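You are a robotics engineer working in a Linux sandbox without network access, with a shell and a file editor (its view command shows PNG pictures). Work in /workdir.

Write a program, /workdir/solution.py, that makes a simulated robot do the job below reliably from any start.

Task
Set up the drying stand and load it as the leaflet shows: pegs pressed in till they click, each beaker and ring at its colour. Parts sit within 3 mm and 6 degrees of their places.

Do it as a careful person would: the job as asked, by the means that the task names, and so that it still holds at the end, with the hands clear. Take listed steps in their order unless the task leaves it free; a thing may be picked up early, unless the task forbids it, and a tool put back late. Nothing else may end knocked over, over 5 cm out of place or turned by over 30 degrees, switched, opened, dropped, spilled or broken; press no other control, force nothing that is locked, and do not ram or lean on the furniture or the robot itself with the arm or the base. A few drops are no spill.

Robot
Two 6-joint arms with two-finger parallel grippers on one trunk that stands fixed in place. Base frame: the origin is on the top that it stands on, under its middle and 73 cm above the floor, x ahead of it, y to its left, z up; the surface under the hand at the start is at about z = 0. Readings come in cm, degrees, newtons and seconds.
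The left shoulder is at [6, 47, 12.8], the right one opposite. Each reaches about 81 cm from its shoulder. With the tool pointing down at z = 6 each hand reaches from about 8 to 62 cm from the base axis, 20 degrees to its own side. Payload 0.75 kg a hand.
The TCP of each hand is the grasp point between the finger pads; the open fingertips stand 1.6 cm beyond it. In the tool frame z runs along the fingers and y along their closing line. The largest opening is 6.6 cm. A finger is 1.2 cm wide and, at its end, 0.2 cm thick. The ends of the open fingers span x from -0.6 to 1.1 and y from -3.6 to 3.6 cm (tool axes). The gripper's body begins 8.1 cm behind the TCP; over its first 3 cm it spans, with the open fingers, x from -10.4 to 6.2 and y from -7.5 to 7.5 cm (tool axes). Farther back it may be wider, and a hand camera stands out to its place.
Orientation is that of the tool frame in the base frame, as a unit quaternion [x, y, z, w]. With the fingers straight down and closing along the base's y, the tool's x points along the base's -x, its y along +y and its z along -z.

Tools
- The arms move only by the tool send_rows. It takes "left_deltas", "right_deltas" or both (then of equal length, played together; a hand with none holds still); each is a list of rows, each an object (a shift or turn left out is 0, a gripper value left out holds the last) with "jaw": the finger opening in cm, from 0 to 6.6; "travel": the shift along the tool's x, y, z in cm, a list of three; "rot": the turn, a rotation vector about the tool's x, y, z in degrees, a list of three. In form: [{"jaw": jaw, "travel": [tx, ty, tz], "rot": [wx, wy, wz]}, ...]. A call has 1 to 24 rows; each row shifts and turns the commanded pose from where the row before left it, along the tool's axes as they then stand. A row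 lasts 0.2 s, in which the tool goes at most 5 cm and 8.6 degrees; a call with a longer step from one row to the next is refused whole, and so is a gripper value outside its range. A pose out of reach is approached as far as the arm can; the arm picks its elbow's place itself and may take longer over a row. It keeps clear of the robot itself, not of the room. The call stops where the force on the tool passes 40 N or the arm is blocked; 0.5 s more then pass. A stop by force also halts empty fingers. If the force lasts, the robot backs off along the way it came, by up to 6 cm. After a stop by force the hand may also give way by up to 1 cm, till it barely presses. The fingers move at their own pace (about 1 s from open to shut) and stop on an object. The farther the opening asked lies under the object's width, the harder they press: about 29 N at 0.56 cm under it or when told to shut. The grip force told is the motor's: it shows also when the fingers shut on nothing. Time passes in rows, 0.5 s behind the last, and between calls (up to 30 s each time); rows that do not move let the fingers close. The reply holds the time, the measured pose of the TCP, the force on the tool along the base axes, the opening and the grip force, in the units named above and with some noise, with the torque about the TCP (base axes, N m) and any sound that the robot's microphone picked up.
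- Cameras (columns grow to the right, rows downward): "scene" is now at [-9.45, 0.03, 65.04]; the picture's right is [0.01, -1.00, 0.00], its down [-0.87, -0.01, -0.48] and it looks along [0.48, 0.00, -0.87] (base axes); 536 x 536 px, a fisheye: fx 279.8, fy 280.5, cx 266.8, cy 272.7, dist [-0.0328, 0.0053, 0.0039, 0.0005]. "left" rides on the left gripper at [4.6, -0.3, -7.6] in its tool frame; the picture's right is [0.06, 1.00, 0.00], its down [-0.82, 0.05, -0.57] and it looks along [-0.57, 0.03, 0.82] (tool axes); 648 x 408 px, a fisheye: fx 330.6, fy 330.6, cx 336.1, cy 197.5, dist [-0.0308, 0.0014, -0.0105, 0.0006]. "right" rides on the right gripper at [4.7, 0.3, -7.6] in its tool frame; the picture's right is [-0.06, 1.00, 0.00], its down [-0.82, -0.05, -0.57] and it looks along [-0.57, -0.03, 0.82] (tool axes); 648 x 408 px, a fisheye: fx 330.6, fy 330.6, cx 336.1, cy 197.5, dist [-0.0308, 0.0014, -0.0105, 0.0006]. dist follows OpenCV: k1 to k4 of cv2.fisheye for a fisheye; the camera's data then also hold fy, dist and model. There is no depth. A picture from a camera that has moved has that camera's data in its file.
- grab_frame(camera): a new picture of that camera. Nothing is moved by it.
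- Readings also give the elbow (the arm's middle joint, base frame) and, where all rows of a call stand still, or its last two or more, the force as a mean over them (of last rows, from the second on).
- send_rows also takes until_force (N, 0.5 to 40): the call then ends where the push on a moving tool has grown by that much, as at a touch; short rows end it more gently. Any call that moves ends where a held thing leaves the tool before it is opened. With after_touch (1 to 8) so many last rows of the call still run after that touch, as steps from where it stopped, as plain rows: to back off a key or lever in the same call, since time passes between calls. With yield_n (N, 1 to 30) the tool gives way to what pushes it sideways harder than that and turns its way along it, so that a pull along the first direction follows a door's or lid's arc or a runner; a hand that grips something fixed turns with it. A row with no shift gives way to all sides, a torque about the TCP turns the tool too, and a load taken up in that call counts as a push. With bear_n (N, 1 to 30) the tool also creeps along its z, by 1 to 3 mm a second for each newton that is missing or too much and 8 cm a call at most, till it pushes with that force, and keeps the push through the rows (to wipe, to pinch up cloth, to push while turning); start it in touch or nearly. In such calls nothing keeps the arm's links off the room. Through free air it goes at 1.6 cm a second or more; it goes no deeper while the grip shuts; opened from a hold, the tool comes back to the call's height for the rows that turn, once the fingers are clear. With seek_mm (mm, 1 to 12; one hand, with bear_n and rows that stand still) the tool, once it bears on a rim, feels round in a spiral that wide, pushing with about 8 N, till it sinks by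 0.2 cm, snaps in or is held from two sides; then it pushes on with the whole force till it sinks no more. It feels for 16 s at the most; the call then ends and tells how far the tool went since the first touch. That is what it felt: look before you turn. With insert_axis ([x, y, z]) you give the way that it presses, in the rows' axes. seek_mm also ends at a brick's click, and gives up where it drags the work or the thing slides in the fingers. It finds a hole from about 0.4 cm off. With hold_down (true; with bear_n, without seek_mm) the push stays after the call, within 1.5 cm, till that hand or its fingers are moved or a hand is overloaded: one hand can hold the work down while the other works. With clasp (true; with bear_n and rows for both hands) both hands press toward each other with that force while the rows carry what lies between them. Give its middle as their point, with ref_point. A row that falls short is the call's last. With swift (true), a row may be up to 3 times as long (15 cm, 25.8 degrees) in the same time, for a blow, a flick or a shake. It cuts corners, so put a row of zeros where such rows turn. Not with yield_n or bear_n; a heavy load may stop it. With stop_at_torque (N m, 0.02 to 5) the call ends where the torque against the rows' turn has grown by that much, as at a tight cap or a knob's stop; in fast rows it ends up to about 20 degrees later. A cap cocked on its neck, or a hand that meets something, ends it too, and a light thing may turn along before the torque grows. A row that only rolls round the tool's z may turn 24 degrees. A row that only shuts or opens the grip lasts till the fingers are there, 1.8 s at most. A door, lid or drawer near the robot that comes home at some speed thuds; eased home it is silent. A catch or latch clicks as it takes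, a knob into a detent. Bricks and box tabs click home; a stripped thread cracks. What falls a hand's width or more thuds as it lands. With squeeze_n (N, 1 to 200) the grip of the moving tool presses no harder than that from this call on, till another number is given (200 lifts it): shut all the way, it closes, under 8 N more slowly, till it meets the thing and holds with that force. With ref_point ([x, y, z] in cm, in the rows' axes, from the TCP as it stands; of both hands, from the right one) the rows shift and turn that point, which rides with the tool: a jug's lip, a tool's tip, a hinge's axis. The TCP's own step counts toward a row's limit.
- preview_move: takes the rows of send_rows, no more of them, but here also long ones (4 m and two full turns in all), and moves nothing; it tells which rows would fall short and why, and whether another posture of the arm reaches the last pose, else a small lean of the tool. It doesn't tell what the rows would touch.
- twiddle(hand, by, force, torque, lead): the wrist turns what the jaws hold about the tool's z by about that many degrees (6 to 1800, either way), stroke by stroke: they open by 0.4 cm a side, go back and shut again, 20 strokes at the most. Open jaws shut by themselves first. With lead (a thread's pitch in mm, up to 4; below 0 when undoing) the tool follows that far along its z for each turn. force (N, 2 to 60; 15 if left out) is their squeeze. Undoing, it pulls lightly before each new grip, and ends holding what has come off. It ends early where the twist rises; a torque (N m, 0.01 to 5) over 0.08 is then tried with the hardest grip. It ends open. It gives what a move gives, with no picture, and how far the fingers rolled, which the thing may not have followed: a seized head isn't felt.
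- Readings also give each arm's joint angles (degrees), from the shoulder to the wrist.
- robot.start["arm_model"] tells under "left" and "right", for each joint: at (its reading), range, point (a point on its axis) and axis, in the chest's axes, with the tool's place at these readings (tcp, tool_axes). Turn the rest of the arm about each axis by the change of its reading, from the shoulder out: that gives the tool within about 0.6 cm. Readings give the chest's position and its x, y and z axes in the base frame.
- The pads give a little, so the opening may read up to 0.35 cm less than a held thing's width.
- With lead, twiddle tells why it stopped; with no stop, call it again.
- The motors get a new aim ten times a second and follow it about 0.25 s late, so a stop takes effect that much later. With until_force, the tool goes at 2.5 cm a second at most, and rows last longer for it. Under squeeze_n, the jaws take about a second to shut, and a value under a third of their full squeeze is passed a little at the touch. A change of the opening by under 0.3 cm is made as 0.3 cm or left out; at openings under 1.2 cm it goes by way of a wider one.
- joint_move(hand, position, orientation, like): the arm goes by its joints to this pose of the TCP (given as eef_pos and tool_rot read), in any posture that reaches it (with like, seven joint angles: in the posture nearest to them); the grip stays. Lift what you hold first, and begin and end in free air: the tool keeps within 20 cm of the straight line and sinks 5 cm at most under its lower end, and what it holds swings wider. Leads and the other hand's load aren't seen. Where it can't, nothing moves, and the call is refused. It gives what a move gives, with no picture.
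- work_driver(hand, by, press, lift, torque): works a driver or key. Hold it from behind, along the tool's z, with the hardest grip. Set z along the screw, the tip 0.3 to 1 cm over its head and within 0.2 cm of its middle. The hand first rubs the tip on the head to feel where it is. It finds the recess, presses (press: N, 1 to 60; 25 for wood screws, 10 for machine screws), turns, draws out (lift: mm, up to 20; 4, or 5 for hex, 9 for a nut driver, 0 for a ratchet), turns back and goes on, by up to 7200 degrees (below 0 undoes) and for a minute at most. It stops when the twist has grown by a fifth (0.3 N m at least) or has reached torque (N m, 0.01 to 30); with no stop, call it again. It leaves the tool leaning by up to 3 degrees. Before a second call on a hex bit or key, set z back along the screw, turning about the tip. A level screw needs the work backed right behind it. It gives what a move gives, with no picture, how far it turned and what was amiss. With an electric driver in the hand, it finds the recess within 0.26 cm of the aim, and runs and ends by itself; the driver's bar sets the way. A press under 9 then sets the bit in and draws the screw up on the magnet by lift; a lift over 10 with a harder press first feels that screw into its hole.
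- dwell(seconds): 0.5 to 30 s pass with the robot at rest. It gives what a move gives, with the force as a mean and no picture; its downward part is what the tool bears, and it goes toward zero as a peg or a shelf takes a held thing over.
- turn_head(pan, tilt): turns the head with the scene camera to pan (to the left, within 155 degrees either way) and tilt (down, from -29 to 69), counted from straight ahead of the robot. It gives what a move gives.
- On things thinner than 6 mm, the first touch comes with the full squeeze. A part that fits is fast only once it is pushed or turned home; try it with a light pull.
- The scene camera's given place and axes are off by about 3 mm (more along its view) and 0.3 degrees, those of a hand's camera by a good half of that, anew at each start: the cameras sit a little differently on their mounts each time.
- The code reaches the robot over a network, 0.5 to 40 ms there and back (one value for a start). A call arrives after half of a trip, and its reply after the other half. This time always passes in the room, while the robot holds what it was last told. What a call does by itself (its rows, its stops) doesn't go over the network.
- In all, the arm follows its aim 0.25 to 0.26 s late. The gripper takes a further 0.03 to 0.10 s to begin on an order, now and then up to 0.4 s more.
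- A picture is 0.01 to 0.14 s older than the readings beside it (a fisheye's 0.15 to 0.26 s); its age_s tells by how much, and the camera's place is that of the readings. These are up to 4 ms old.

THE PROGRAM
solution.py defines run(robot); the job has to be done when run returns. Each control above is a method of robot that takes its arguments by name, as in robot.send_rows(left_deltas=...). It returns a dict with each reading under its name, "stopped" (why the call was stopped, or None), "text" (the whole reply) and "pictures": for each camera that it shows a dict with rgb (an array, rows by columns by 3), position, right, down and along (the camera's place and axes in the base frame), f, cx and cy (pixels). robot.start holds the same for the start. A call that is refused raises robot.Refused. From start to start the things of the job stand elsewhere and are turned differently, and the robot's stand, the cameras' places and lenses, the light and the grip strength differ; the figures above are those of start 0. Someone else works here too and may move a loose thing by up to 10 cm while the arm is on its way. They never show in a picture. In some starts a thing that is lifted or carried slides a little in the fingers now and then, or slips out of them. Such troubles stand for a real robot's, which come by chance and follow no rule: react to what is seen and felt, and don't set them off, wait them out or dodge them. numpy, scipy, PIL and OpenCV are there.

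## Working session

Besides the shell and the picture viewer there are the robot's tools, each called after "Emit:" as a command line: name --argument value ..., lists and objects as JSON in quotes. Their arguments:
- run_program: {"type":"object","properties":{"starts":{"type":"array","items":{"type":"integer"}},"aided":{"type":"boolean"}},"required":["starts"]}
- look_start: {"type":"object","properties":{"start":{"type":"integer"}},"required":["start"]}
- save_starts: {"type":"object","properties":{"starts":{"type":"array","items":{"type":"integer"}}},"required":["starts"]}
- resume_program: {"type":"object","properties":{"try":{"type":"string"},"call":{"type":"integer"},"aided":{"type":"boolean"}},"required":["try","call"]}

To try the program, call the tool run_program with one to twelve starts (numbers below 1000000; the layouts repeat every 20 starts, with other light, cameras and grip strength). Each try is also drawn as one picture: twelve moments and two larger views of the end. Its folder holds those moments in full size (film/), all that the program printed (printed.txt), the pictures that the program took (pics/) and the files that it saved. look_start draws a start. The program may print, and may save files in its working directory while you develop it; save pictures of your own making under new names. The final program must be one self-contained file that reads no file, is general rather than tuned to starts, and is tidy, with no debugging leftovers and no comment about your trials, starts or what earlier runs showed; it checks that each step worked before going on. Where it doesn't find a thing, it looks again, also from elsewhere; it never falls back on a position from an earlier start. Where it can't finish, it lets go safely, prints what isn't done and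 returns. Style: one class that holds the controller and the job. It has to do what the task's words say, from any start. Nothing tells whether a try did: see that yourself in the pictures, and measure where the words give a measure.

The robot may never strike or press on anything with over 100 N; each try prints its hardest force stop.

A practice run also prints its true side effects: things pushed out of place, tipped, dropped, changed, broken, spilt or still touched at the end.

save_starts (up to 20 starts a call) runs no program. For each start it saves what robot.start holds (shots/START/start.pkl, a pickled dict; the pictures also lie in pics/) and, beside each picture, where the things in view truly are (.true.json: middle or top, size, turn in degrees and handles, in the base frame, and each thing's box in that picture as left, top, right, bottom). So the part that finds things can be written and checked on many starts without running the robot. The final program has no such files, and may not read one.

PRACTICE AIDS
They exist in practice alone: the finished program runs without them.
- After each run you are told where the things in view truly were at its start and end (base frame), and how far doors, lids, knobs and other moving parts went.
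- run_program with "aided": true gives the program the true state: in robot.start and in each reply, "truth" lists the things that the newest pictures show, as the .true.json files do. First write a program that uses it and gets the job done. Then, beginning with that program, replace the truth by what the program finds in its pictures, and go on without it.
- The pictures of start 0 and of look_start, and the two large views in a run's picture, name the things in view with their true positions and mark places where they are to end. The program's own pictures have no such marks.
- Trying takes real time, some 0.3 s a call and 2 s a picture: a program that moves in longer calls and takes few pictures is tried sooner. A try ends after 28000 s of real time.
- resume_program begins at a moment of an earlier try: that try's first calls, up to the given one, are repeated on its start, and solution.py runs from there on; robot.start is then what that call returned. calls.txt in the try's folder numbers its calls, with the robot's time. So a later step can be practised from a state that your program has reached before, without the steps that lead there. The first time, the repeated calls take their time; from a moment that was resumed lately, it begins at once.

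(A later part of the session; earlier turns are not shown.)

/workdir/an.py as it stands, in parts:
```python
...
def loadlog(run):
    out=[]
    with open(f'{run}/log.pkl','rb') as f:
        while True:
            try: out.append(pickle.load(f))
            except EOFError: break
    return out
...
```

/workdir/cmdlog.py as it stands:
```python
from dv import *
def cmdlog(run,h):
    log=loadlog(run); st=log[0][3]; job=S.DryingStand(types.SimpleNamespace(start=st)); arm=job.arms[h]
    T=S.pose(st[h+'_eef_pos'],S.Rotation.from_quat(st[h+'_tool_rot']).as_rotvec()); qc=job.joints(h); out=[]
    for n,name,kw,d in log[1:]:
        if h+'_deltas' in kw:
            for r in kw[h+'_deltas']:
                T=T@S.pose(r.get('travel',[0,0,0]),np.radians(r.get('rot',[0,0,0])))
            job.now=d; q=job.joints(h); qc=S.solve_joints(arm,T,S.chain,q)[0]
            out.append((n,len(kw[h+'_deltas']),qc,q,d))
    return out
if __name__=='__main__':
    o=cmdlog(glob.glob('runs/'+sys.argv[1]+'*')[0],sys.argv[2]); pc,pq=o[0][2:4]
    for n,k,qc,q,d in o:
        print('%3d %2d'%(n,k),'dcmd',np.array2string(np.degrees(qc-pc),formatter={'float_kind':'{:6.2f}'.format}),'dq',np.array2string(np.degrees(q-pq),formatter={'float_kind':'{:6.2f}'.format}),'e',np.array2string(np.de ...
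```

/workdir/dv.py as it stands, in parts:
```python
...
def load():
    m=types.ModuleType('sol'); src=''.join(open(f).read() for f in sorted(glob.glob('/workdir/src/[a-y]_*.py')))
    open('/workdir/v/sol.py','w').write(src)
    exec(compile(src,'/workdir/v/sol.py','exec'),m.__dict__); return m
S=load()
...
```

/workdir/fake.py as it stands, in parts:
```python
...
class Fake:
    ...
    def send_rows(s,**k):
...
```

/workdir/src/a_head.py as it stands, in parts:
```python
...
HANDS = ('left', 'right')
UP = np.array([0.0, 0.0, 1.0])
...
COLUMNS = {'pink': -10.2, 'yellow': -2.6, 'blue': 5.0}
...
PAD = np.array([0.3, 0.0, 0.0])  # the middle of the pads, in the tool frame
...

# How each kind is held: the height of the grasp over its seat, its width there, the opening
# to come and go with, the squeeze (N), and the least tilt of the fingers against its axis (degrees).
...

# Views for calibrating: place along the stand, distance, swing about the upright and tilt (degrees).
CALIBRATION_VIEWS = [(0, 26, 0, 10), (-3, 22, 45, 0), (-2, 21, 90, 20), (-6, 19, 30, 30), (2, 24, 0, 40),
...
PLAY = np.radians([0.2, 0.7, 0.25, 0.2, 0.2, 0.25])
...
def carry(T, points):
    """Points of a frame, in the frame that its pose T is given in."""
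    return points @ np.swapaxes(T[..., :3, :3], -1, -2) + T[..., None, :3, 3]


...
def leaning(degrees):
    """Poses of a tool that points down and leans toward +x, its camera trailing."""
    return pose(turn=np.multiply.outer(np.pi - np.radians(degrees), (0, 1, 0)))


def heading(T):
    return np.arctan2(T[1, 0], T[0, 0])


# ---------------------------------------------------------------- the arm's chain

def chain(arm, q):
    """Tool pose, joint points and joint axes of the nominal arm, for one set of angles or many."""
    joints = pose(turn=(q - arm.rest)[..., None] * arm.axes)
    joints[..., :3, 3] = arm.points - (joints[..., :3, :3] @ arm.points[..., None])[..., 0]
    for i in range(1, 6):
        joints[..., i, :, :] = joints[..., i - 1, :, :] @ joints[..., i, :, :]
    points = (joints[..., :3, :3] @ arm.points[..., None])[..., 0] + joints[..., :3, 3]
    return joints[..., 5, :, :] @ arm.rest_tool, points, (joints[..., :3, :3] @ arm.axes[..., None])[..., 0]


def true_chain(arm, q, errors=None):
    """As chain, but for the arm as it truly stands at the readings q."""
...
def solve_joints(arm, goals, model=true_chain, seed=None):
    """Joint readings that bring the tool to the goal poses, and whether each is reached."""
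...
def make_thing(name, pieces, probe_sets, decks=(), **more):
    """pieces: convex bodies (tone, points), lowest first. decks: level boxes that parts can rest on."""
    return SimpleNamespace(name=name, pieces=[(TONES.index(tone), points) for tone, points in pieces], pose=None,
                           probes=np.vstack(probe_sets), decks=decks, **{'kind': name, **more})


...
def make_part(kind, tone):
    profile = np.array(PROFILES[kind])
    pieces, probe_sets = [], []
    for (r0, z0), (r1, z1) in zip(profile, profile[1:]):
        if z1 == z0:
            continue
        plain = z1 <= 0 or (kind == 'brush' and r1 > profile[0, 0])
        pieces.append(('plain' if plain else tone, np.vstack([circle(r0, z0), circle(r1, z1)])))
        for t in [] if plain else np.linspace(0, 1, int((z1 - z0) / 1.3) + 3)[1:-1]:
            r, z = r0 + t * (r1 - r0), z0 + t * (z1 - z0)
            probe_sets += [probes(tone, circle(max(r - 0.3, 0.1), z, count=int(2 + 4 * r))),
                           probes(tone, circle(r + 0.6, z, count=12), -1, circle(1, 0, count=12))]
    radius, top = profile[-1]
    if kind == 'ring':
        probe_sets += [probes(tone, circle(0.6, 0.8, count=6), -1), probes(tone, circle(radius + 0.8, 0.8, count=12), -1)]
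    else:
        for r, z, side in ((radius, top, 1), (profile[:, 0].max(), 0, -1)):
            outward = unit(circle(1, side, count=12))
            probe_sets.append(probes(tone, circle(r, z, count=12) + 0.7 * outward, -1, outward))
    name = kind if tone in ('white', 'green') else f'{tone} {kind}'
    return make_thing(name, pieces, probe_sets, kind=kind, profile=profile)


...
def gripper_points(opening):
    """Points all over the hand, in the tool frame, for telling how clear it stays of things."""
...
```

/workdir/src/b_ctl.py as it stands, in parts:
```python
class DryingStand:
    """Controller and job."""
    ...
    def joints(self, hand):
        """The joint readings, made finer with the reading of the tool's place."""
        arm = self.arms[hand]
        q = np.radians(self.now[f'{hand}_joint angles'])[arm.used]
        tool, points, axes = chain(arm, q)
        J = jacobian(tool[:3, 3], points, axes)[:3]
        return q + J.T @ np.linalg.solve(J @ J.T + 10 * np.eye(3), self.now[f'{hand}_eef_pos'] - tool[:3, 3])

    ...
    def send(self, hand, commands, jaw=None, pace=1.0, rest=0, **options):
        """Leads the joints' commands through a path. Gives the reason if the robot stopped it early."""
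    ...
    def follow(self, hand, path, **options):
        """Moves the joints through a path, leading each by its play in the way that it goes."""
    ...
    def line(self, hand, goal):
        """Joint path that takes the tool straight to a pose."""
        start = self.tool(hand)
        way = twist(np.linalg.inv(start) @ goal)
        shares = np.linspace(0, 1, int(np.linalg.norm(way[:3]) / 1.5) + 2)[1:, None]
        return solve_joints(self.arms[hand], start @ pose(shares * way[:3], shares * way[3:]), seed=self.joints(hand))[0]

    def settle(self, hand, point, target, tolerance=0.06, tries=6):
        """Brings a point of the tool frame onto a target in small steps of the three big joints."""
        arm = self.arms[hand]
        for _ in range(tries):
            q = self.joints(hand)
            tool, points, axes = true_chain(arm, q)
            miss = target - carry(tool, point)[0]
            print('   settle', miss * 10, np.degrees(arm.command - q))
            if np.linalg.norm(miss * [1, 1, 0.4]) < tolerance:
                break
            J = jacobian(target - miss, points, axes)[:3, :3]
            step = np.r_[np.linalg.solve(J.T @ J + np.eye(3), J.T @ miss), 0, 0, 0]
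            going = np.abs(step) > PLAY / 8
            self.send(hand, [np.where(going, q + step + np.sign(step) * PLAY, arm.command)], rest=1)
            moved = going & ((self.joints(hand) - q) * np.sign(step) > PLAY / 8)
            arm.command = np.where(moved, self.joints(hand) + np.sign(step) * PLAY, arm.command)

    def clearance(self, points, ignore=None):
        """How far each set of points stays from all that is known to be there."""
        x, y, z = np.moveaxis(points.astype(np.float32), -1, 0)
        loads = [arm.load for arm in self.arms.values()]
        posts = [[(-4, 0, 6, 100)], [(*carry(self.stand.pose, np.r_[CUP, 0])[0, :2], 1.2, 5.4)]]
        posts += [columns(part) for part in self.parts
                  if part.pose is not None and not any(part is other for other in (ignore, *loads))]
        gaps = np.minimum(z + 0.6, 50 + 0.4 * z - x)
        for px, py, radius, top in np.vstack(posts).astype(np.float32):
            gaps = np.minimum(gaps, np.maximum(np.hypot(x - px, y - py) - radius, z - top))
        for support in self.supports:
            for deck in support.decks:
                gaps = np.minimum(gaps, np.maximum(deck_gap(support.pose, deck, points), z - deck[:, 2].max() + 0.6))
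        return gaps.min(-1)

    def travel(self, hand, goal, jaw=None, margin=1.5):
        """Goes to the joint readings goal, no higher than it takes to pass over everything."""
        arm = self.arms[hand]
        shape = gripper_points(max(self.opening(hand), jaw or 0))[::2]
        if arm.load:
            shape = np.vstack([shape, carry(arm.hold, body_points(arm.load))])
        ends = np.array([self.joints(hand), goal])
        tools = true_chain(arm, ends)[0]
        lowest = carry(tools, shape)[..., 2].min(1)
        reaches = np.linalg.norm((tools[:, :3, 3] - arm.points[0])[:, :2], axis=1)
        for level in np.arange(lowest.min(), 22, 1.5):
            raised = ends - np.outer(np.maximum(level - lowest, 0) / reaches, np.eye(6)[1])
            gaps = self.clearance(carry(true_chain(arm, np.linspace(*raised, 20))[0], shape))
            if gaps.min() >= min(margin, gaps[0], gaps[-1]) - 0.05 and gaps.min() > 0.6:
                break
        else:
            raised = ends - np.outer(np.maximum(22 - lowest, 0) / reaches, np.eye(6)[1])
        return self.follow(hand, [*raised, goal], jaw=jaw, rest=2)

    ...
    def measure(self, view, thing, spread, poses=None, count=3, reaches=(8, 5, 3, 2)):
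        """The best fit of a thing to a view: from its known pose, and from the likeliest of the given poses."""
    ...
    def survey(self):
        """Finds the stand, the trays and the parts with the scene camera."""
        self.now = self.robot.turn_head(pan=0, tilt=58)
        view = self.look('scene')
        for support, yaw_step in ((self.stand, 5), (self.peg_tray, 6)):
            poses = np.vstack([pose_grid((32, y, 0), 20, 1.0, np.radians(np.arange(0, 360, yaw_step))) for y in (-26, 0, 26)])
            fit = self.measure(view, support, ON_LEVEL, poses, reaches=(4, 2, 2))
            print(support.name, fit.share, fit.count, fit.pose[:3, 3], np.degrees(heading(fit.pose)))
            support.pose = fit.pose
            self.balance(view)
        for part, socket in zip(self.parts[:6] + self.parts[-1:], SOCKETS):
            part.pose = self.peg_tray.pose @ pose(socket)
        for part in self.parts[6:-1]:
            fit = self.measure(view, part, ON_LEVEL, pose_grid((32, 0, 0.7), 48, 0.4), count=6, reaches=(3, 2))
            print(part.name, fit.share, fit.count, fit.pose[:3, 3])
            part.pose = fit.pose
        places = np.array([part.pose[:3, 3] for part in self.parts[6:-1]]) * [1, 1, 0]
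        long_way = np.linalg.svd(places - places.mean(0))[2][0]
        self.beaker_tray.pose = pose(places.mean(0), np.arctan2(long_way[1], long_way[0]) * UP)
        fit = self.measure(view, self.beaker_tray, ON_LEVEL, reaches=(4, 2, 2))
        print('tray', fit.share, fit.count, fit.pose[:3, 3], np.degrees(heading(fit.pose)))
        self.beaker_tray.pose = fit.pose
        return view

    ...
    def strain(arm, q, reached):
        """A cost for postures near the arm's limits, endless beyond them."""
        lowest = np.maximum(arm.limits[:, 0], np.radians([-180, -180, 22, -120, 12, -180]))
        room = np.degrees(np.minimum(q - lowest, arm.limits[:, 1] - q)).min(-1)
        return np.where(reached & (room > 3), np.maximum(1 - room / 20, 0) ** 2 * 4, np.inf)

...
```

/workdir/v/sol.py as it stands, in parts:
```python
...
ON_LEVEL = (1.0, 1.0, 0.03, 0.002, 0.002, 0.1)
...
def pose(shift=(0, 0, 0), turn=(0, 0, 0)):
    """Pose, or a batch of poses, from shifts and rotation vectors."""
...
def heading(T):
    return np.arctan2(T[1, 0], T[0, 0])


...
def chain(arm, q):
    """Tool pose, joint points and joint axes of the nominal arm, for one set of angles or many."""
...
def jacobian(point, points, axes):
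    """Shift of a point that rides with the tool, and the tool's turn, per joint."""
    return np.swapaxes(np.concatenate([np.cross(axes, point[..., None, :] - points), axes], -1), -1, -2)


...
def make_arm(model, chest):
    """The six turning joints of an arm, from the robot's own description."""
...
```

```bash
cd /workdir && cat > t16.py <<'E'
from cmdlog import *
run='runs/005_start3'; h='right'; o=cmdlog(run,h); arm=newarm=S.make_arm(loadlog(run)[0][3]['arm_model'][h],loadlog(run)[0][3]['chest position'])
f=lambda a:np.array2string(a,formatter={'float_kind':'{:6.2f}'.format})
pc,pq=o[0][2:4]
for n,k,qc,q,d in o:
    T,p,a=S.chain(arm,q); J=S.jacobian(T[:3,3],p,a); w=np.r_[np.array(d[h+'_ft_force'])/100,d[h+'_moment']]
    tau=-J.T@w
    if n>=39: print('%3d %2d'%(n,k),'dcmd',f(np.degrees(qc-pc)),'dq',f(np.degrees(q-pq)),'e',f(np.degrees(qc-q)),'tau',f(tau))
    pc,pq=qc,q
E
python3 t16.py
```

```text
 39 11 dcmd [ 24.17  37.86 -37.95  -0.55   1.21  56.48] dq [ 24.08  37.33 -37.86  -1.01   1.11  55.90] e [ -0.06   0.36  -0.27   0.17   0.07   0.32] tau [  0.35  -1.38  -3.96  -0.08  -2.73   0.01]
 40  3 dcmd [ -0.14   0.23   4.56   0.39  -5.49   0.40] dq [  0.00   0.41   3.63   0.10  -5.08   0.80] e [ -0.20   0.18   0.66   0.46  -0.34  -0.08] tau [ -0.09   1.90   1.39   0.18   0.00   0.04]
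 41  2 dcmd [ -0.18  -0.85   0.43  -0.00   0.00  -0.00] dq [ -0.10   0.01   0.60  -0.00  -0.11   0.10] e [ -0.28  -0.69   0.49   0.45  -0.23  -0.18] tau [ -0.43   0.92   3.05   0.01   1.92  -0.00]
 42  2 dcmd [  0.46  -0.25  -0.57   0.00   0.01  -0.00] dq [  0.05   0.02  -0.03   0.02   0.02  -0.10] e [  0.12  -0.95  -0.05   0.44  -0.24  -0.09] tau [ -0.00  -1.87  -1.25  -0.01  -0.13   0.00]
 43  2 dcmd [ -0.00  -0.26  -0.05  -0.00  -0.00   0.00] dq [ -0.02   0.00  -0.04   0.15  -0.03  -0.00] e [  0.14  -1.22  -0.06   0.28  -0.21  -0.09] tau [ -0.16  -1.00   1.08   0.07   1.20   0.03]
 44  2 dcmd [ -0.46  -0.28   0.01   0.00  -0.00  -0.00] dq [  0.05  -0.18   0.04   0.02  -0.08   0.00] e [ -0.37  -1.33  -0.10   0.26  -0.14  -0.09] tau [  0.02  -2.59  -0.23  -0.12   1.02  -0.01]
 45  2 dcmd [ -0.12  -0.15   0.55   0.00  -0.00  -0.00] dq [ -0.29  -0.18  -0.02   0.00   0.07  -0.10] e [ -0.20  -1.30   0.46   0.26  -0.21   0.01] tau [ -0.47  -0.90   2.43  -0.06   2.56   0.00]
 46  2 dcmd [  0.57   0.00  -0.01  -0.01   0.00   0.00] dq [  0.22   0.00  -0.03   0.01  -0.03  -0.00] e [  0.15  -1.31   0.48   0.25  -0.18   0.01] tau [ -0.16  -1.03   1.82   0.01   2.16  -0.01]
 47  2 dcmd [ -0.46  -0.00   0.05   0.00  -0.00  -0.00] dq [  0.00   0.00  -0.00   0.00  -0.00   0.20] e [ -0.31  -1.31   0.53   0.25  -0.19  -0.19] tau [ -0.55  -0.01   3.58  -0.01   2.99   0.02]
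 48  2 dcmd [ -0.06   0.00   0.05   0.00  -0.00  -0.00] dq [  0.00   0.00   0.00   0.00   0.00   0.00] e [ -0.37  -1.31   0.57   0.25  -0.19  -0.19] tau [ -0.54  -0.00   3.69  -0.00   3.04   0.04]
 49 11 dcmd [  2.06   2.99  -6.90  -3.16 -12.87 -46.69] dq [  1.72   1.70  -6.57  -3.23 -12.47 -46.80] e [ -0.02  -0.02   0.24   0.32  -0.59  -0.08] tau [  0.59  -1.10  -3.05   0.03  -2.28   0.02]
 50  3 dcmd [ -0.07   0.87   4.81   0.17  -5.41   0.83] dq [ -0.05   0.54   4.52   0.02  -5.50   0.90] e [ -0.04   0.31   0.52   0.47  -0.50  -0.15] tau [ -0.01   1.84   0.75   0.20  -0.28   0.07]
 51  2 dcmd [  0.00   0.16   0.06   0.00   0.00  -0.00] dq [  0.02   0.02   0.18   0.00  -0.28   0.00] e [ -0.06   0.46   0.41   0.47  -0.22  -0.15] tau [ -0.61   2.35   1.69  -0.01   0.27   0.04]
 52  2 dcmd [  0.00  -0.01   0.15  -0.00  -0.00   0.00] dq [ -0.02   0.18   0.15   0.10   0.05   0.00] e [ -0.05   0.27   0.41   0.37  -0.26  -0.14] tau [  0.00   1.57   1.34   0.18   0.28   0.01]
 53  2 dcmd [ -0.34  -1.38  -0.52  -0.00  -0.01   0.00] dq [ -0.36   0.07  -0.04   0.08  -0.06  -0.00] e [ -0.03  -1.17  -0.07   0.29  -0.22  -0.14] tau [ -0.13  -2.19  -0.74   0.01   0.16   0.05]
 54  2 dcmd [  0.69  -0.24   0.54  -0.01   0.00   0.00] dq [  0.49  -0.06   0.05   0.03   0.06  -0.10] e [  0.17  -1.36   0.42   0.25  -0.27  -0.04] tau [ -0.45  -0.42   3.21   0.05   2.81   0.01]
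 55  2 dcmd [ -0.62  -0.17  -0.54   0.01  -0.01  -0.00] dq [ -0.28  -0.34   0.02  -0.02  -0.41   0.00] e [ -0.17  -1.18  -0.13   0.28   0.13  -0.04] tau [ -0.79  -0.23   3.36  -0.10   2.70  -0.00]
 56  2 dcmd [  0.47   0.00   0.79  -0.00   0.00  -0.00] dq [  0.32  -0.02   0.66  -0.29  -0.03   0.30] e [ -0.02  -1.16  -0.00   0.57   0.16  -0.34] tau [ -0.31   0.02   3.92   0.02   3.11  -0.07]
 57  2 dcmd [ -0.55   0.00  -0.82   0.01  -0.00  -0.00] dq [ -0.37  -0.02  -0.29   0.21  -0.08  -0.20] e [ -0.19  -1.14  -0.54   0.37   0.24  -0.14] tau [ -1.04  -1.69   0.70  -0.36   1.10   0.00]
 58  2 dcmd [  0.55  -0.00  -0.00  -0.01   0.00   0.00] dq [  0.23   0.01  -0.19   0.10   0.02  -0.10] e [  0.13  -1.16  -0.35   0.26   0.22  -0.04] tau [  0.12  -3.26  -1.29   0.01   0.42   0.04]
 59  8 dcmd [  2.91  14.04 -30.29   3.59  35.95 -16.77] dq [  3.14  11.89 -29.09   3.39  35.32 -16.40] e [ -0.09   0.98  -1.55   0.47   0.85  -0.41] tau [  0.28  -2.27  -4.61   0.00  -3.85  -0.03]
 60  4 dcmd [ -0.22  -0.39   7.44  -0.02  -6.58  -0.13] dq [ -0.04   0.21   5.67  -0.01  -5.55  -0.30] e [ -0.27   0.39   0.23   0.46  -0.18  -0.24] tau [ -0.06   1.43   0.62  -0.07  -0.28  -0.02]
 61  2 dcmd [ -0.21  -1.07   0.37  -0.00   0.01  -0.01] dq [ -0.28  -0.01   0.93  -0.09  -0.46  -0.30] e [ -0.20  -0.67  -0.33   0.56   0.29   0.05] tau [ -0.59   1.58   4.45   0.06   3.74  -0.04]
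 62  2 dcmd [  0.52  -0.42   0.01  -0.00  -0.01   0.00] dq [  0.24  -0.06   0.25   0.01  -0.17   0.10] e [  0.08  -1.03  -0.57   0.54   0.46  -0.05] tau [ -0.35   1.18   4.87   0.09   4.42   0.02]
 63  2 dcmd [ -0.53  -0.46  -0.00   0.01  -0.00  -0.00] dq [ -0.17  -0.00  -0.55   0.01   0.55  -0.10] e [ -0.29  -1.49  -0.02   0.53  -0.09   0.05] tau [  0.18  -2.79  -1.33   0.01   0.35   0.01]
 64  2 dcmd [  0.44  -0.10  -0.63  -0.00   0.00   0.00] dq [ -0.03   0.02  -0.92   0.19   0.43   0.00] e [  0.18  -1.62   0.27   0.34  -0.52   0.05] tau [  0.05  -2.96  -1.35   0.00   0.42  -0.02]
 65  2 dcmd [  0.01   1.56   0.76  -0.01   0.01  -0.00] dq [ -0.01   0.01   0.89  -0.10  -0.57  -0.10] e [  0.20  -0.06   0.14   0.43   0.06   0.15] tau [  0.51   0.45   0.42   0.19   0.19   0.02]
 66  2 dcmd [  0.03  -1.64   0.10   0.00  -0.02   0.00] dq [  0.01  -0.24  -0.17   0.00   0.36   0.00] e [  0.22  -1.47   0.41   0.44  -0.31   0.15] tau [ -0.12   0.47   3.84   0.13   3.82   0.01]
 67  2 dcmd [  0.04   1.64  -0.68  -0.00  -0.00   0.01] dq [  0.04   0.29  -0.82  -0.02   0.08   0.20] e [  0.22  -0.12   0.56   0.46  -0.39  -0.04] tau [  0.29   0.33  -0.59   0.18  -0.92   0.01]
 68  2 dcmd [  0.00   0.01   1.03  -0.00   0.01  -0.00] dq [  0.11  -0.00   0.89   0.00  -0.21  -0.10] e [  0.11  -0.11   0.70   0.45  -0.18   0.05] tau [  0.30  -0.42  -1.76   0.02  -1.53  -0.02]
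 69  7 dcmd [-10.42 -19.49  25.31   0.73 -12.15  -2.65] dq [-10.50 -18.08  25.50   0.80 -12.12  -2.50] e [  0.18  -1.52   0.50   0.38  -0.21  -0.10] tau [ -0.43   0.64   4.48   0.09   3.21   0.00]
 70  4 dcmd [  0.48   2.18   4.26  -0.40  -5.21   0.45] dq [  0.44   0.40   4.19  -0.18  -5.31   0.30] e [  0.23   0.26   0.58   0.17  -0.10   0.05] tau [ -0.05   1.80   1.25  -0.02  -0.01  -0.00]
 71  2 dcmd [ -0.44   0.27   0.25  -0.00  -0.00   0.00] dq [ -0.07   0.34   0.25  -0.02  -0.13  -0.10] e [ -0.15   0.19   0.59   0.19   0.03   0.15] tau [ -0.33   1.82   1.39  -0.00   0.17   0.03]
 72  2 dcmd [  0.43  -1.52   0.10  -0.00   0.01  -0.00] dq [  0.05   0.01   0.16   0.02  -0.04   0.10] e [  0.23  -1.34   0.53   0.17   0.08   0.05] tau [  0.07  -0.32   3.09   0.19   2.68   0.04]
 73  2 dcmd [ -0.00  -0.16  -0.00   0.00   0.00  -0.00] dq [  0.09   0.02  -0.05  -0.00   0.05   0.10] e [  0.14  -1.51   0.58   0.18   0.03  -0.05] tau [ -0.24  -0.53   2.99   0.00   2.87   0.00]
 74  2 dcmd [ -0.42  -0.15   0.00   0.00  -0.00  -0.00] dq [ -0.01  -0.33   0.15  -0.00  -0.14   0.00] e [ -0.28  -1.33   0.43   0.18   0.17  -0.05] tau [ -0.52  -0.05   4.14  -0.15   3.15   0.01]
 75  2 dcmd [ -0.09   1.50   0.02   0.00  -0.01   0.00] dq [ -0.14   0.02   0.17   0.02  -0.04   0.10] e [ -0.23   0.15   0.28   0.16   0.20  -0.15] tau [  0.20   1.64   2.12   0.09   0.76  -0.01]
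 76  2 dcmd [  0.43   0.00  -0.34  -0.00   0.00   0.00] dq [  0.01   0.01   0.01   0.00   0.00  -0.20] e [  0.19   0.14  -0.07   0.16   0.20   0.05] tau [  0.06  -0.45  -1.76   0.08  -1.15   0.01]
 77  2 dcmd [ -0.00   0.00  -0.16   0.00  -0.00   0.00] dq [  0.02   0.01  -0.01  -0.03  -0.01   0.00] e [  0.17   0.13  -0.22   0.19   0.21   0.05] tau [  0.56  -0.98  -3.02   0.18  -1.75  -0.03]
 78  2 dcmd [ -0.00  -0.00  -0.14  -0.00  -0.00   0.00] dq [  0.00  -0.01  -0.59   0.00   0.41   0.00] e [  0.17   0.14   0.22   0.19  -0.20   0.05] tau [  0.29  -0.45  -3.15   0.11  -2.15   0.03]
 79  9 dcmd [  5.55   5.69 -14.15  -6.74   4.93  43.46] dq [  5.68   5.53 -13.62  -6.37   4.51  43.30] e [  0.03   0.30  -0.31  -0.18   0.21   0.21] tau [  0.76  -1.00  -3.93  -0.19  -2.89   0.00]
 80  3 dcmd [ -0.19   0.82   4.60  -0.46  -5.62   0.59] dq [ -0.03   0.59   4.17  -0.50  -5.29   0.90] e [ -0.13   0.53   0.12  -0.13  -0.12  -0.10] tau [ -0.23   2.14   1.40  -0.02   0.01  -0.04]
 81  2 dcmd [ -0.22   0.20  -0.00   0.00   0.00  -0.00] dq [ -0.20   0.30  -0.01  -0.00  -0.30  -0.00] e [ -0.15   0.43   0.12  -0.13   0.18  -0.10] tau [  0.25   1.87   1.08   0.13  -0.14  -0.05]
 82  2 dcmd [  0.45  -1.65   0.36  -0.00   0.00   0.00] dq [  0.17  -0.02   0.10  -0.11   0.11  -0.10] e [  0.13  -1.20   0.38  -0.03   0.07   0.01] tau [ -0.97   0.28   4.29   0.07   3.72   0.02]
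 83  2 dcmd [ -0.48  -0.18   0.08   0.00   0.00  -0.00] dq [ -0.01  -0.27   0.66  -0.41  -0.25   0.30] e [ -0.34  -1.11  -0.20   0.38   0.32  -0.30] tau [ -1.32  -0.29   3.10  -0.17   2.88   0.05]
 84  2 dcmd [  0.50   0.00  -0.81  -0.01   0.00   0.00] dq [  0.17   0.01  -0.24   0.12   0.06  -0.10] e [ -0.00  -1.12  -0.77   0.26   0.27  -0.19] tau [  0.40  -3.14  -1.40  -0.14   0.36  -0.04]
 85  2 dcmd [ -0.51   0.00  -0.13   0.01  -0.00  -0.00] dq [ -0.09  -0.04  -0.37  -0.03   0.05   0.10] e [ -0.42  -1.08  -0.54   0.30   0.22  -0.30] tau [  0.11  -2.75  -1.10  -0.23   0.46  -0.02]
 86  2 dcmd [  0.00  -0.00   0.69   0.00  -0.00  -0.00] dq [ -0.10  -0.01   0.13   0.00   0.14  -0.10] e [ -0.32  -1.07   0.02   0.29   0.08  -0.20] tau [ -0.29  -1.70  -0.03  -0.22   0.93   0.01]
 87  2 dcmd [  0.40   1.48  -0.58  -0.00   0.00   0.00] dq [  0.05   0.38  -0.75   0.11   0.36  -0.00] e [  0.03   0.03   0.20   0.18  -0.28  -0.19] tau [  0.89  -1.36  -3.99  -0.02  -2.66   0.03]
 88  2 dcmd [  0.00  -0.00   0.82   0.00   0.00  -0.00] dq [  0.07   0.01   0.53  -0.07  -0.28   0.00] e [ -0.04   0.02   0.49   0.25  -0.00  -0.20] tau [  0.10   1.84   2.05   0.16   0.71  -0.05]
 89  9 dcmd [ 11.35 -26.03  32.65   2.14 -15.26 -20.31] dq [ 11.39 -25.20  33.18   1.66 -15.42 -20.10] e [ -0.08  -0.81  -0.03   0.73   0.16  -0.40] tau [ -0.64  -0.22   3.38   0.05   2.19   0.03]
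 90  5 dcmd [ -0.13   3.19   3.60   0.16  -5.38   0.89] dq [ -0.02   1.98   3.39   0.34  -5.48   0.50] e [ -0.20   0.40   0.18   0.55   0.26  -0.02] tau [ -0.02   2.07   1.93   0.15   0.27   0.01]
 91  2 dcmd [ -0.34   0.16   0.34   0.01  -0.00  -0.00] dq [ -0.13   0.13   0.36  -0.01  -0.00   0.20] e [ -0.41   0.43   0.17   0.56   0.26  -0.22] tau [ -0.26   1.21   1.28  -0.03   0.39  -0.01]
 92  2 dcmd [ -0.14   0.01  -0.73  -0.00  -0.00  -0.00] dq [ -0.21   0.11  -0.10  -0.10   0.10   0.20] e [ -0.34   0.33  -0.46   0.67   0.16  -0.42] tau [  0.40  -0.20  -2.91  -0.20  -1.81  -0.08]
 93  2 dcmd [  0.53  -0.00  -0.20  -0.01   0.00   0.01] dq [  0.07   0.01  -0.27  -0.01   0.02  -0.10] e [  0.11   0.32  -0.39   0.67   0.14  -0.32] tau [  1.04  -0.92  -3.45   0.11  -1.75  -0.01]
 94  2 dcmd [  0.06  -0.00   0.56   0.00   0.00  -0.00] dq [  0.13   0.05   0.33   0.01  -0.13   0.10] e [  0.04   0.27  -0.16   0.66   0.27  -0.42] tau [ -0.15   0.14  -0.70  -0.01  -0.29   0.05]
 95  2 dcmd [ -0.50  -1.37  -0.66  -0.00  -0.01   0.00] dq [ -0.20  -0.19  -0.33   0.11   0.11  -0.20] e [ -0.26  -0.91  -0.49   0.56   0.16  -0.22] tau [ -0.52  -2.86  -1.68  -0.37   0.22  -0.04]
 96  2 dcmd [  0.49   1.48   0.57   0.00   0.01  -0.00] dq [  0.08   0.08  -0.01  -0.11  -0.00   0.20] e [  0.14   0.49   0.10   0.66   0.17  -0.42] tau [  0.15   1.66   1.10   0.26  -0.05   0.06]
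 97  2 dcmd [  0.04  -0.00   0.09   0.00  -0.00  -0.00] dq [  0.04   0.01   0.05   0.01  -0.04   0.10] e [  0.14   0.48   0.14   0.65   0.20  -0.52] tau [  0.07   1.72   1.56   0.21   0.15   0.03]
 98  2 dcmd [  0.00   0.00   0.07  -0.00   0.00   0.00] dq [  0.00   0.17   0.04   0.10   0.18  -0.40] e [  0.13   0.31   0.16   0.55   0.03  -0.12] tau [  0.11   0.73  -0.33   0.12  -0.27   0.03]
 99 14 dcmd [-39.90 -38.07   5.58   4.63  47.16  15.70] dq [-40.33 -38.52   6.50   5.59  46.22  14.80] e [  0.57   0.76  -0.77  -0.41   0.97   0.79] tau [ -0.34   0.14   2.68  -0.06   1.78  -0.02]
```

```bash
cd /workdir && cp -r src src_v1 && python3 - <<'E'
import re
s=open('src/b_ctl.py').read()
s=s.replace("""            fit = self.measure(view, support, ON_LEVEL, poses, reaches=(4, 2, 2))""","""            fit = self.measure(view, support, ON_LEVEL, poses, count=1, reaches=(4, 2, 2))""")
open('src/b_ctl.py','w').write(s)
E
cat t11.py; cat > t17.py <<'E'
from dv import *
import fake, io, contextlib
for i in range(20):
    r=fake.Fake(i); job=S.DryingStand(r)
    with contextlib.redirect_stdout(io.StringIO()): job.survey()
    tr=json.load(open(glob.glob(f'shots/{i}/pics/*scene.true.json')[0]))
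    if i==0: print(str(tr)[:600])
    things=tr if isinstance(tr,list) else tr['things']
    d={t['name']:t for t in things}
    t=d['teal peg tray']; k=[k for k in t if 'turn' in k][0]
    print(i,job.peg_tray.pose[:2,3],np.degrees(S.heading(job.peg_tray.pose)),t[k])
E
python3 t17.py
```

```text
from dv import *
ims=[]
for i in range(20):
    st=pickle.load(open(f'shots/{i}/start.pkl','rb')); T=json.load(open(glob.glob(f'shots/{i}/pics/*scene.true.json')[0]))['things']; tr={t['name']:t for t in T}
    v=mkview(st['pictures']['scene']); hid=np.zeros(v.image.shape[:2],bool); back=np.zeros(hid.shape,np.uint8); t0=time.time(); items=[]
    out='%2d'%i
    stand=S.make_stand(); (P,sc),=S.best_poses(v,stand,S.pose_grid((32,0,0),20,.9,np.radians(np.arange(0,360,5))),hid)
    f=S.fit_pose(v,stand,P,[1,1,.01,.001,.001,.1],back,hid,(4,2,2)); t=tr['stone drying stand base']
    out+=' stand %.2f %.2f %s %.1f'%(sc,f.share,f.pose[:2,3]-t['centre'][:2],(np.degrees(S.heading(f.pose))-t['yaw']+180)%360-180); items.append((S.visible_outline(v,stand,f.pose,back,hid)[1],(0,0,255)))
    tray=S.make_peg_tray(); (P,sc),=S.best_poses(v,tray,S.pose_grid((32,-27,0),18,1,np.radians(np.arange(0,360,6))),hid)
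    f=S.fit_pose(v,tray,P,[1,1,.01,.001,.001,.1],back,hid,(4,2,2)); t=tr['teal peg tray']
    out+=' tray %.2f %.2f %s %.1f |'%(sc,f.share,f.pose[:2,3]-t['centre'][:2],(np.degrees(S.heading(f.pose))-t['yaw']+180)%360-180); items.append((S.visible_outline(v,tray,f.pose,back,hid)[1],(0,0,255)))
    G=S.pose_grid((32,15,.7),36,.4)
    for kind in ('beaker','ring'):
        for c in S.COLUMNS:
            p=S.make_part(kind,c); r=S.best_poses(v,p,G,hid,12); P,sc=r[0]; t=tr[c+' beaker'+(' ring' if kind=='ring' else '')]
            second=max([s for Q,s in r if np.linalg.norm(Q[:2,3]-P[:2,3])>3]+[0])
            out+=' %.2f/%.2f %.1f'%(sc,second,np.linalg.norm(P[:2,3]-t['centre'][:2])); items.append((S.visible_outline(v,p,P,back,hid)[1],(255,0,255)))
    print(out,'%.1fs'%(time.time()-t0))
    c=S.project(v,np.array([32,0,0.])); ims.append(draw(v,items,3,(c[0]-160,c[1]-75,c[0]+160,c[1]+75)))
sheet([ims[i] for i in (0,2,6,10,15,19)],2)
{'time_s': 0.0, 'things': [{'name': 'stone drying stand base', 'centre': [26.1, -1.3, 2.7], 'size': [29.4, 14.4, 5.4], 'yaw': 148.0, 'tilt': 0, 'foot_top_z': [0.0, 5.4], 'box': [220, 225, 324, 334]}, {'name': 'pink beaker', 'centre': [37.1, 19.0, 4.6], 'size': [5.2, 5.2, 7.8], 'yaw': -90.0, 'tilt': 0, 'foot_top_z': [0.7, 8.5], 'box': [191, 217, 214, 248]}, {'name': 'pink beaker ring', 'centre': [28.8, 26.7, 1.5], 'size': [4.5, 4.5, 1.6], 'yaw': -90.0, 'tilt': 0, 'foot_top_z': [0.7, 2.3], 'box': [166, 255, 181, 271]}, {'name': 'yellow beaker', 'centre': [37.2, 34.2, 4.6], 'size': [5.2, 5.2, 7.8Traceback (most recent call last):
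  File "/workdir/t17.py", line 10, in <module>
    t=d['teal peg tray']; k=[k for k in t if 'turn' in k][0]
                            ~~~~~~~~~~~~~~~~~~~~~~~~~~~~~^^^
IndexError: list index out of range
```

```bash
cd /workdir && sed -i "s/k=\[k for k in t if 'turn' in k\]\[0\]/k='yaw'/; s/if i==0: print.*//" t17.py && python3 t17.py
```

```text
0 [ 32.72 -28.68] -90.10636226734678 -90.0
1 [ 33.05 -28.13] -86.46540085027993 -86.0
2 [ 32.53 -27.44] -92.14495463596916 -92.0
3 [ 33.35 -26.58] -80.99773333471443 -81.0
4 [ 32.93 -27.82] -93.8273754067159 -94.0
5 [ 33.37 -28.46] -96.69408574528696 -97.0
6 [ 34.05 -28.32] -89.89684266638531 -90.0
7 [ 34.73 -27.75] -89.56866570165933 -90.0
8 [ 33.2  -28.39] -96.21782942113407 -96.0
9 [ 34.09 -28.26] -88.19725554676212 -88.0
10 [ 34.43 -29.04] -89.90227475635314 -90.0
11 [ 31.58 -27.88] -85.54330576144096 -85.0
12 [ 33.24 -26.79] -90.2862768462642 -90.0
13 [ 34.74 -28.46] -90.00874488038944 -90.0
14 [ 33.47 -29.33] -92.99040339709627 -93.0
15 [ 33.23 -27.49] -90.70313416543524 -90.0
16 [ 33.98 -26.18] -85.8090956693101 -86.0
17 [ 34.68 -26.49] -88.90898797131416 -89.0
18 [ 34.11 -28.1 ] -98.26979035830428 -98.0
19 [ 33.77 -28.66] -90.24509213581088 -90.0
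```

```bash
cd /workdir && python3 - <<'E'
s=open('src/a_head.py').read()
a=s.index("# How each kind is held"); b=s.index("# Views for calibrating")
s=s[:a]+'''# How each kind is handled. height: of the grasp over the seat. depth: of that point along the fingers.
# width: there. opening: to come and go with. squeeze: N. tilts: of the fingers against the part's axis,
# in degrees, the liked one first. entry: how high over its place the part meets the peg, hole or cup.
GRASPS = {
    'long peg': SimpleNamespace(height=4.3, depth=0.2, width=1.2, opening=3.6, squeeze=200, entry=1.4,
                                tilts=(10, 0, 20, 30, 40, 50)),
    'short peg': SimpleNamespace(height=2.8, depth=0.2, width=1.2, opening=3.6, squeeze=200, entry=1.4,
                                 tilts=(10, 0, 20, 30, 40, 50)),
    'beaker': SimpleNamespace(height=6.5, depth=0.8, width=4.5, opening=6.2, squeeze=12, entry=6.5,
                              tilts=(10, 0, 20, 30, 40, 50)),
    'ring': SimpleNamespace(height=1.1, depth=0.9, width=4.5, opening=5.8, squeeze=8, entry=4.1,
                            tilts=(10, 0, 20, 30, 40)),
    'brush': SimpleNamespace(height=5.6, depth=0.3, width=1.16, opening=3.6, squeeze=200, entry=3.4,
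                             tilts=(45, 40, 50, 55)),
}

'''+s[b:]
s=s.replace('''def heading(T):
    return np.arctan2(T[1, 0], T[0, 0])
''','''def heading(T):
    return np.arctan2(T[1, 0], T[0, 0])


def raised(T, height):
    return pose(height * UP) @ T


def lean(T):
    """Angle of a pose's z axis from the upright, in degrees."""
    return np.degrees(np.arccos(np.clip(T[2, 2], -1, 1)))


def apart(A, B):
    return np.linalg.norm(A[:3, 3] - B[:3, 3])
''')
s=s.replace('''    return make_thing(name, pieces, probe_sets, kind=kind, profile=profile)''','''    return make_thing(name, pieces, probe_sets, kind=kind, profile=profile, grasp=GRASPS[kind], place=None)''')
open('src/a_head.py','w').write(s)

s=open('src/b_ctl.py').read()
s=s.replace("raised = ends","tops = ends").replace("np.linspace(*raised, 20)","np.linspace(*tops, 20)").replace("[*raised, goal]","[*tops, goal]")
a=s.index("    def settle("); b=s.index("    def clearance(")
s=s[:a]+'''    def glide(self, hand, goal, **options):
        """Takes the tool straight to a pose. Gives False if something is in the way."""
        for _ in range(2):
            if self.follow(hand, self.line(hand, goal), rest=1, **options):
                return False
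            if apart(self.tool(hand), goal) < 0.5:
                return True
        return False

    def settle(self, hand, point, target, tolerance=0.08, slack=0.2, tries=8):
        """Brings a point of the tool frame over a target in small steps of the three big joints."""
        arm = self.arms[hand]
        for _ in range(tries):
            q = self.joints(hand)
            tool, points, axes = true_chain(arm, q)
            miss = target - carry(tool, point)[0]
            print('   settle', miss * 10)  # dbg
            if np.hypot(*miss[:2]) < tolerance and abs(miss[2]) < slack:
                break
            J = jacobian(target - miss, points, axes)[:3, :3]
            used = [0, 1, 2] if abs(miss[2]) > slack / 2 else [0, 1, 2]
            step = np.r_[np.linalg.solve(J.T @ J + np.eye(3), J.T @ (miss * [1, 1, 0.7 * (abs(miss[2]) > slack / 2)])), 0, 0, 0]
            going = np.abs(step) > PLAY / 8
            self.send(hand, [np.where(going, q + 0.7 * step + np.sign(step) * PLAY, arm.command)], rest=1)
            moved = going & ((self.joints(hand) - q) * np.sign(step) > PLAY / 8)
            arm.command = np.where(moved, self.joints(hand) + np.sign(step) * PLAY, arm.command)

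    def grip(self, hand, jaw, squeeze=200):
        self.now = self.robot.send_rows(**{f'{hand}_deltas': [{'jaw': jaw}]}, squeeze_n=squeeze)

'''+s[b:]
s+='''
    # ------------------------------------------------------------ planning

    def stances(self, hand, part, seat, holds, lift):
        """For each way to hold a part, the best tool pose that has it at a seat, and the cost of that pose."""
        arm = self.arms[hand]
        spins = pose(turn=np.outer(np.radians(np.arange(0, 360, 10)), UP))
        tools = seat @ spins @ np.linalg.inv(holds)[:, None]
        costs = 0
        for height in (lift, 0):
            q, reached = solve_joints(arm, raised(tools, height))
            costs = costs + self.strain(arm, q, reached) + np.maximum(1 - q[..., 2] / np.radians(55), 0) * 2
        costs += np.abs(q[..., 3]) + 0.2 * np.abs(q[..., 5])
        able = np.isfinite(costs)
        if able.any():
            room = self.clearance(carry(tools[able], gripper_points(part.grasp.opening)), ignore=part)
            costs[able] += np.where(room > 0.45, 4 * np.maximum(1.5 - room, 0) ** 2, np.inf)
        best = np.arange(len(holds)), costs.argmin(1)
        return tools[best], costs[best]

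    @staticmethod
    def overhead(part):
        """How far the hand has to rise from its grasp to be clear of the part."""
        return part.profile[-1, 1] - part.grasp.height + 2.5

    def plan(self, part, seat):
        """The best hand and tool pose to take a part with so as to bring it to a seat."""
        grasp, plans = part.grasp, []
        holds = np.linalg.inv(pose(grasp.height * UP) @ leaning(np.array(grasp.tilts)) @ pose(-PAD - grasp.depth * UP))
        for hand in HANDS:
            tools, taking = self.stances(hand, part, part.pose, holds, self.overhead(part))
            if np.isfinite(taking).any():
                _, putting = self.stances(hand, part, seat, holds, max(self.overhead(part), grasp.entry + 1))
                costs = taking + putting + np.abs(np.subtract(grasp.tilts, grasp.tilts[0])) / 20
                plans += [SimpleNamespace(hand=hand, tool=tool, cost=cost, tilt=tilt)
                          for tool, cost, tilt in zip(tools, costs, grasp.tilts) if np.isfinite(cost)]
        return min(plans, key=lambda plan: plan.cost, default=None)
'''
open('src/b_ctl.py','w').write(s)
E
cat > t18.py <<'E'
from dv import *
import fake, io, contextlib
for i in map(int,sys.argv[1:]) if len(sys.argv)>1 else range(20):
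    r=fake.Fake(i); job=S.DryingStand(r)
    with contextlib.redirect_stdout(io.StringIO()): job.survey()
    out='%2d %4d '%(i,np.degrees(S.heading(job.stand.pose))); t=time.time()
    cols=sorted(S.COLUMNS.items(),key=lambda c:-S.carry(job.stand.pose,np.array([c[1],0,0.]))[0,1])
    for kind,row in (('long peg',S.LONG_ROW),('short peg',S.SHORT_ROW),('beaker',S.LONG_ROW),('ring',S.SHORT_ROW)):
        left=[p for p in job.parts if p.kind==kind]
        for c,x in (cols if 'peg' in kind else cols[::-1]):
            seat=job.stand.pose@S.pose((x,row,2)); opts=[(job.plan(p,seat),p) for p in left if 'peg' in kind or c in p.name]
            pl,p=min(opts,key=lambda o:o[0].cost if o[0] else 1e9); left=[q for q in left if q is not p]; p.pose=seat
            out+=(' %s%2d:%4.1f'%(pl.hand[0],pl.tilt,pl.cost) if pl else '  ------ ')
        out+=' |'
    pl=job.plan(job.parts[-1],job.stand.pose@S.pose((*S.CUP,2))); out+=(' %s%2d:%4.1f'%(pl.hand[0],pl.tilt,pl.cost) if pl else ' ----')
    print(out,'%.0fs'%(time.time()-t),flush=True)
E
(python3 t18.py 0 1 2 3 4 5 6 7 8 9 > v/o1.txt & python3 t18.py 10 11 12 13 14 15 16 17 18 19 > v/o2.txt; wait); cat v/o1.txt v/o2.txt
```

```text
 0  147  r10: 0.0 r10: 0.0 r10: 0.1 | r10: 0.2 r10: 0.3 r10: 0.5 | l30: 2.0 l10: 0.6 l10: 0.0 | l10: 3.1 l 0: 2.2 l 0: 2.2 | r40: 4.7 4s
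 1  -25  r10: 0.5 r10: 0.3 r10: 0.5 | r10: 0.2 r10: 0.2 r10: 0.5 | l10: 0.2 l10: 0.0 l10: 0.0 | l20: 5.1 l 0: 2.2 l 0: 2.2 | r45: 3.4 4s
 2   85  r20: 0.6 r10: 0.0 r10: 0.0 | r20: 1.7 r10: 0.3 r 0: 0.5 | l30: 1.8 l10: 0.4 l10: 0.0 |  ------  l30: 7.2 l 0: 2.3 | ---- 4s
 3  164  r10: 0.1 r10: 0.0 r10: 0.0 | r10: 0.6 r10: 0.9 r20: 1.5 | l20: 1.1 l10: 0.2 l10: 0.0 | l 0: 2.4 l 0: 2.2 l 0: 2.2 | r45: 3.5 4s
 4 -149  r20: 0.8 r10: 0.0 r10: 0.0 | r30: 2.0 r10: 0.4 r 0: 0.5 | l10: 0.9 l20: 0.9 l20: 1.0 | l 0: 2.1 l 0: 2.1 l 0: 2.1 | r45: 3.3 4s
 5 -173  r10: 0.1 r10: 0.1 r10: 0.1 | r20: 1.4 r10: 0.2 r 0: 0.5 | l20: 1.4 l40: 3.5 l50: 5.2 | l 0: 2.2 l10: 2.3 l20: 4.1 | r45: 3.4 4s
 6   34  r10: 0.4 r10: 0.0 r10: 0.0 | r10: 0.2 r10: 0.2 r10: 0.5 | l10: 0.0 l10: 0.3 l10: 0.3 |  ------  l 0: 4.4 l 0: 3.3 | r45: 3.3 4s
 7  143  r10: 0.0 r10: 0.0 r10: 0.1 | r10: 0.2 r10: 0.2 r10: 0.5 | l30: 2.2 l20: 0.7 l10: 0.0 | l20: 4.3 l 0: 2.4 l 0: 2.3 | r45: 3.4 4s
 8  165  r10: 0.0 r10: 0.1 r10: 0.3 | r20: 1.0 r20: 1.3 r20: 3.5 | l20: 1.0 l10: 0.2 l10: 0.0 | l10: 2.3 l 0: 2.2 l 0: 2.2 | r45: 3.4 4s
 9  -13  r10: 0.1 r10: 0.0 r10: 0.0 | r10: 0.2 r10: 0.2 r10: 0.5 | l20: 1.1 l10: 0.0 l10: 0.1 |  ------  l 0: 6.0 l 0: 2.2 | r45: 3.4 4s
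10   85  r20: 0.6 r10: 0.0 r10: 0.1 | r30: 2.0 r10: 0.2 r10: 0.2 | l30: 2.0 l10: 0.8 l10: 0.0 |  ------  l30:11.6 l 0: 2.8 | ---- 4s
11 -170  r10: 0.0 r10: 0.1 r10: 0.1 | r20: 1.2 r10: 0.2 r10: 0.5 | l20: 1.0 l20: 1.5 l30: 3.3 | l 0: 2.2 l 0: 2.1 l10: 2.4 | r45: 3.3 4s
12 -159  r10: 0.6 r10: 0.0 r10: 0.0 | r20: 2.0 r10: 0.3 r 0: 0.5 | l10: 0.2 l10: 0.4 l10: 0.6 | l 0: 2.1 l 0: 2.1 l 0: 2.1 | r45: 3.7 4s
13 -161  r10: 0.0 r10: 0.0 r10: 0.1 | r20: 1.1 r10: 0.2 r10: 0.5 | l20: 0.9 l20: 1.2 l20: 1.8 | l 0: 2.1 l 0: 2.1 l 0: 2.1 | r45: 3.4 4s
14   29  r20: 0.6 r10: 0.0 r10: 0.0 | r10: 0.2 r10: 0.3 r 0: 0.5 | l10: 0.1 l10: 0.3 l10: 0.3 | l 0: 2.4 l 0: 2.1 l 0: 2.1 | r45: 3.2 4s
15 -155  r20: 0.8 r10: 0.0 r10: 0.0 | r30: 2.1 r10: 0.6 r 0: 0.5 | l20: 1.0 l20: 1.2 l20: 1.7 | l 0: 2.1 l 0: 2.1 l 0: 2.1 | r45: 3.4 4s
16   -6  r10: 0.0 r10: 0.0 r10: 0.1 | r10: 0.2 r10: 0.2 r10: 0.5 | l10: 0.6 l10: 0.1 l10: 0.1 |  ------  l 0: 9.6 l 0: 2.4 | r45: 3.4 4s
17  -26  r20: 0.6 r20: 0.6 r20: 0.6 | r10: 0.2 r10: 0.3 r 0: 0.5 | l10: 0.2 l10: 0.1 l10: 0.0 | l 0: 2.8 l 0: 2.2 l 0: 2.2 | r45: 3.4 4s
18  -29  r10: 0.2 r10: 0.1 r10: 0.0 | r10: 0.2 r10: 0.3 r 0: 0.5 | l10: 0.2 l10: 0.0 l10: 0.0 | l20: 5.1 l 0: 2.2 l 0: 2.2 | r45: 3.4 4s
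19   23  r20: 0.6 r10: 0.0 r10: 0.1 | r10: 0.2 r10: 0.2 r10: 0.5 | l10: 0.1 l10: 0.5 l10: 0.3 |  ------  r40:12.6  ------  | r45: 3.2 4s
```

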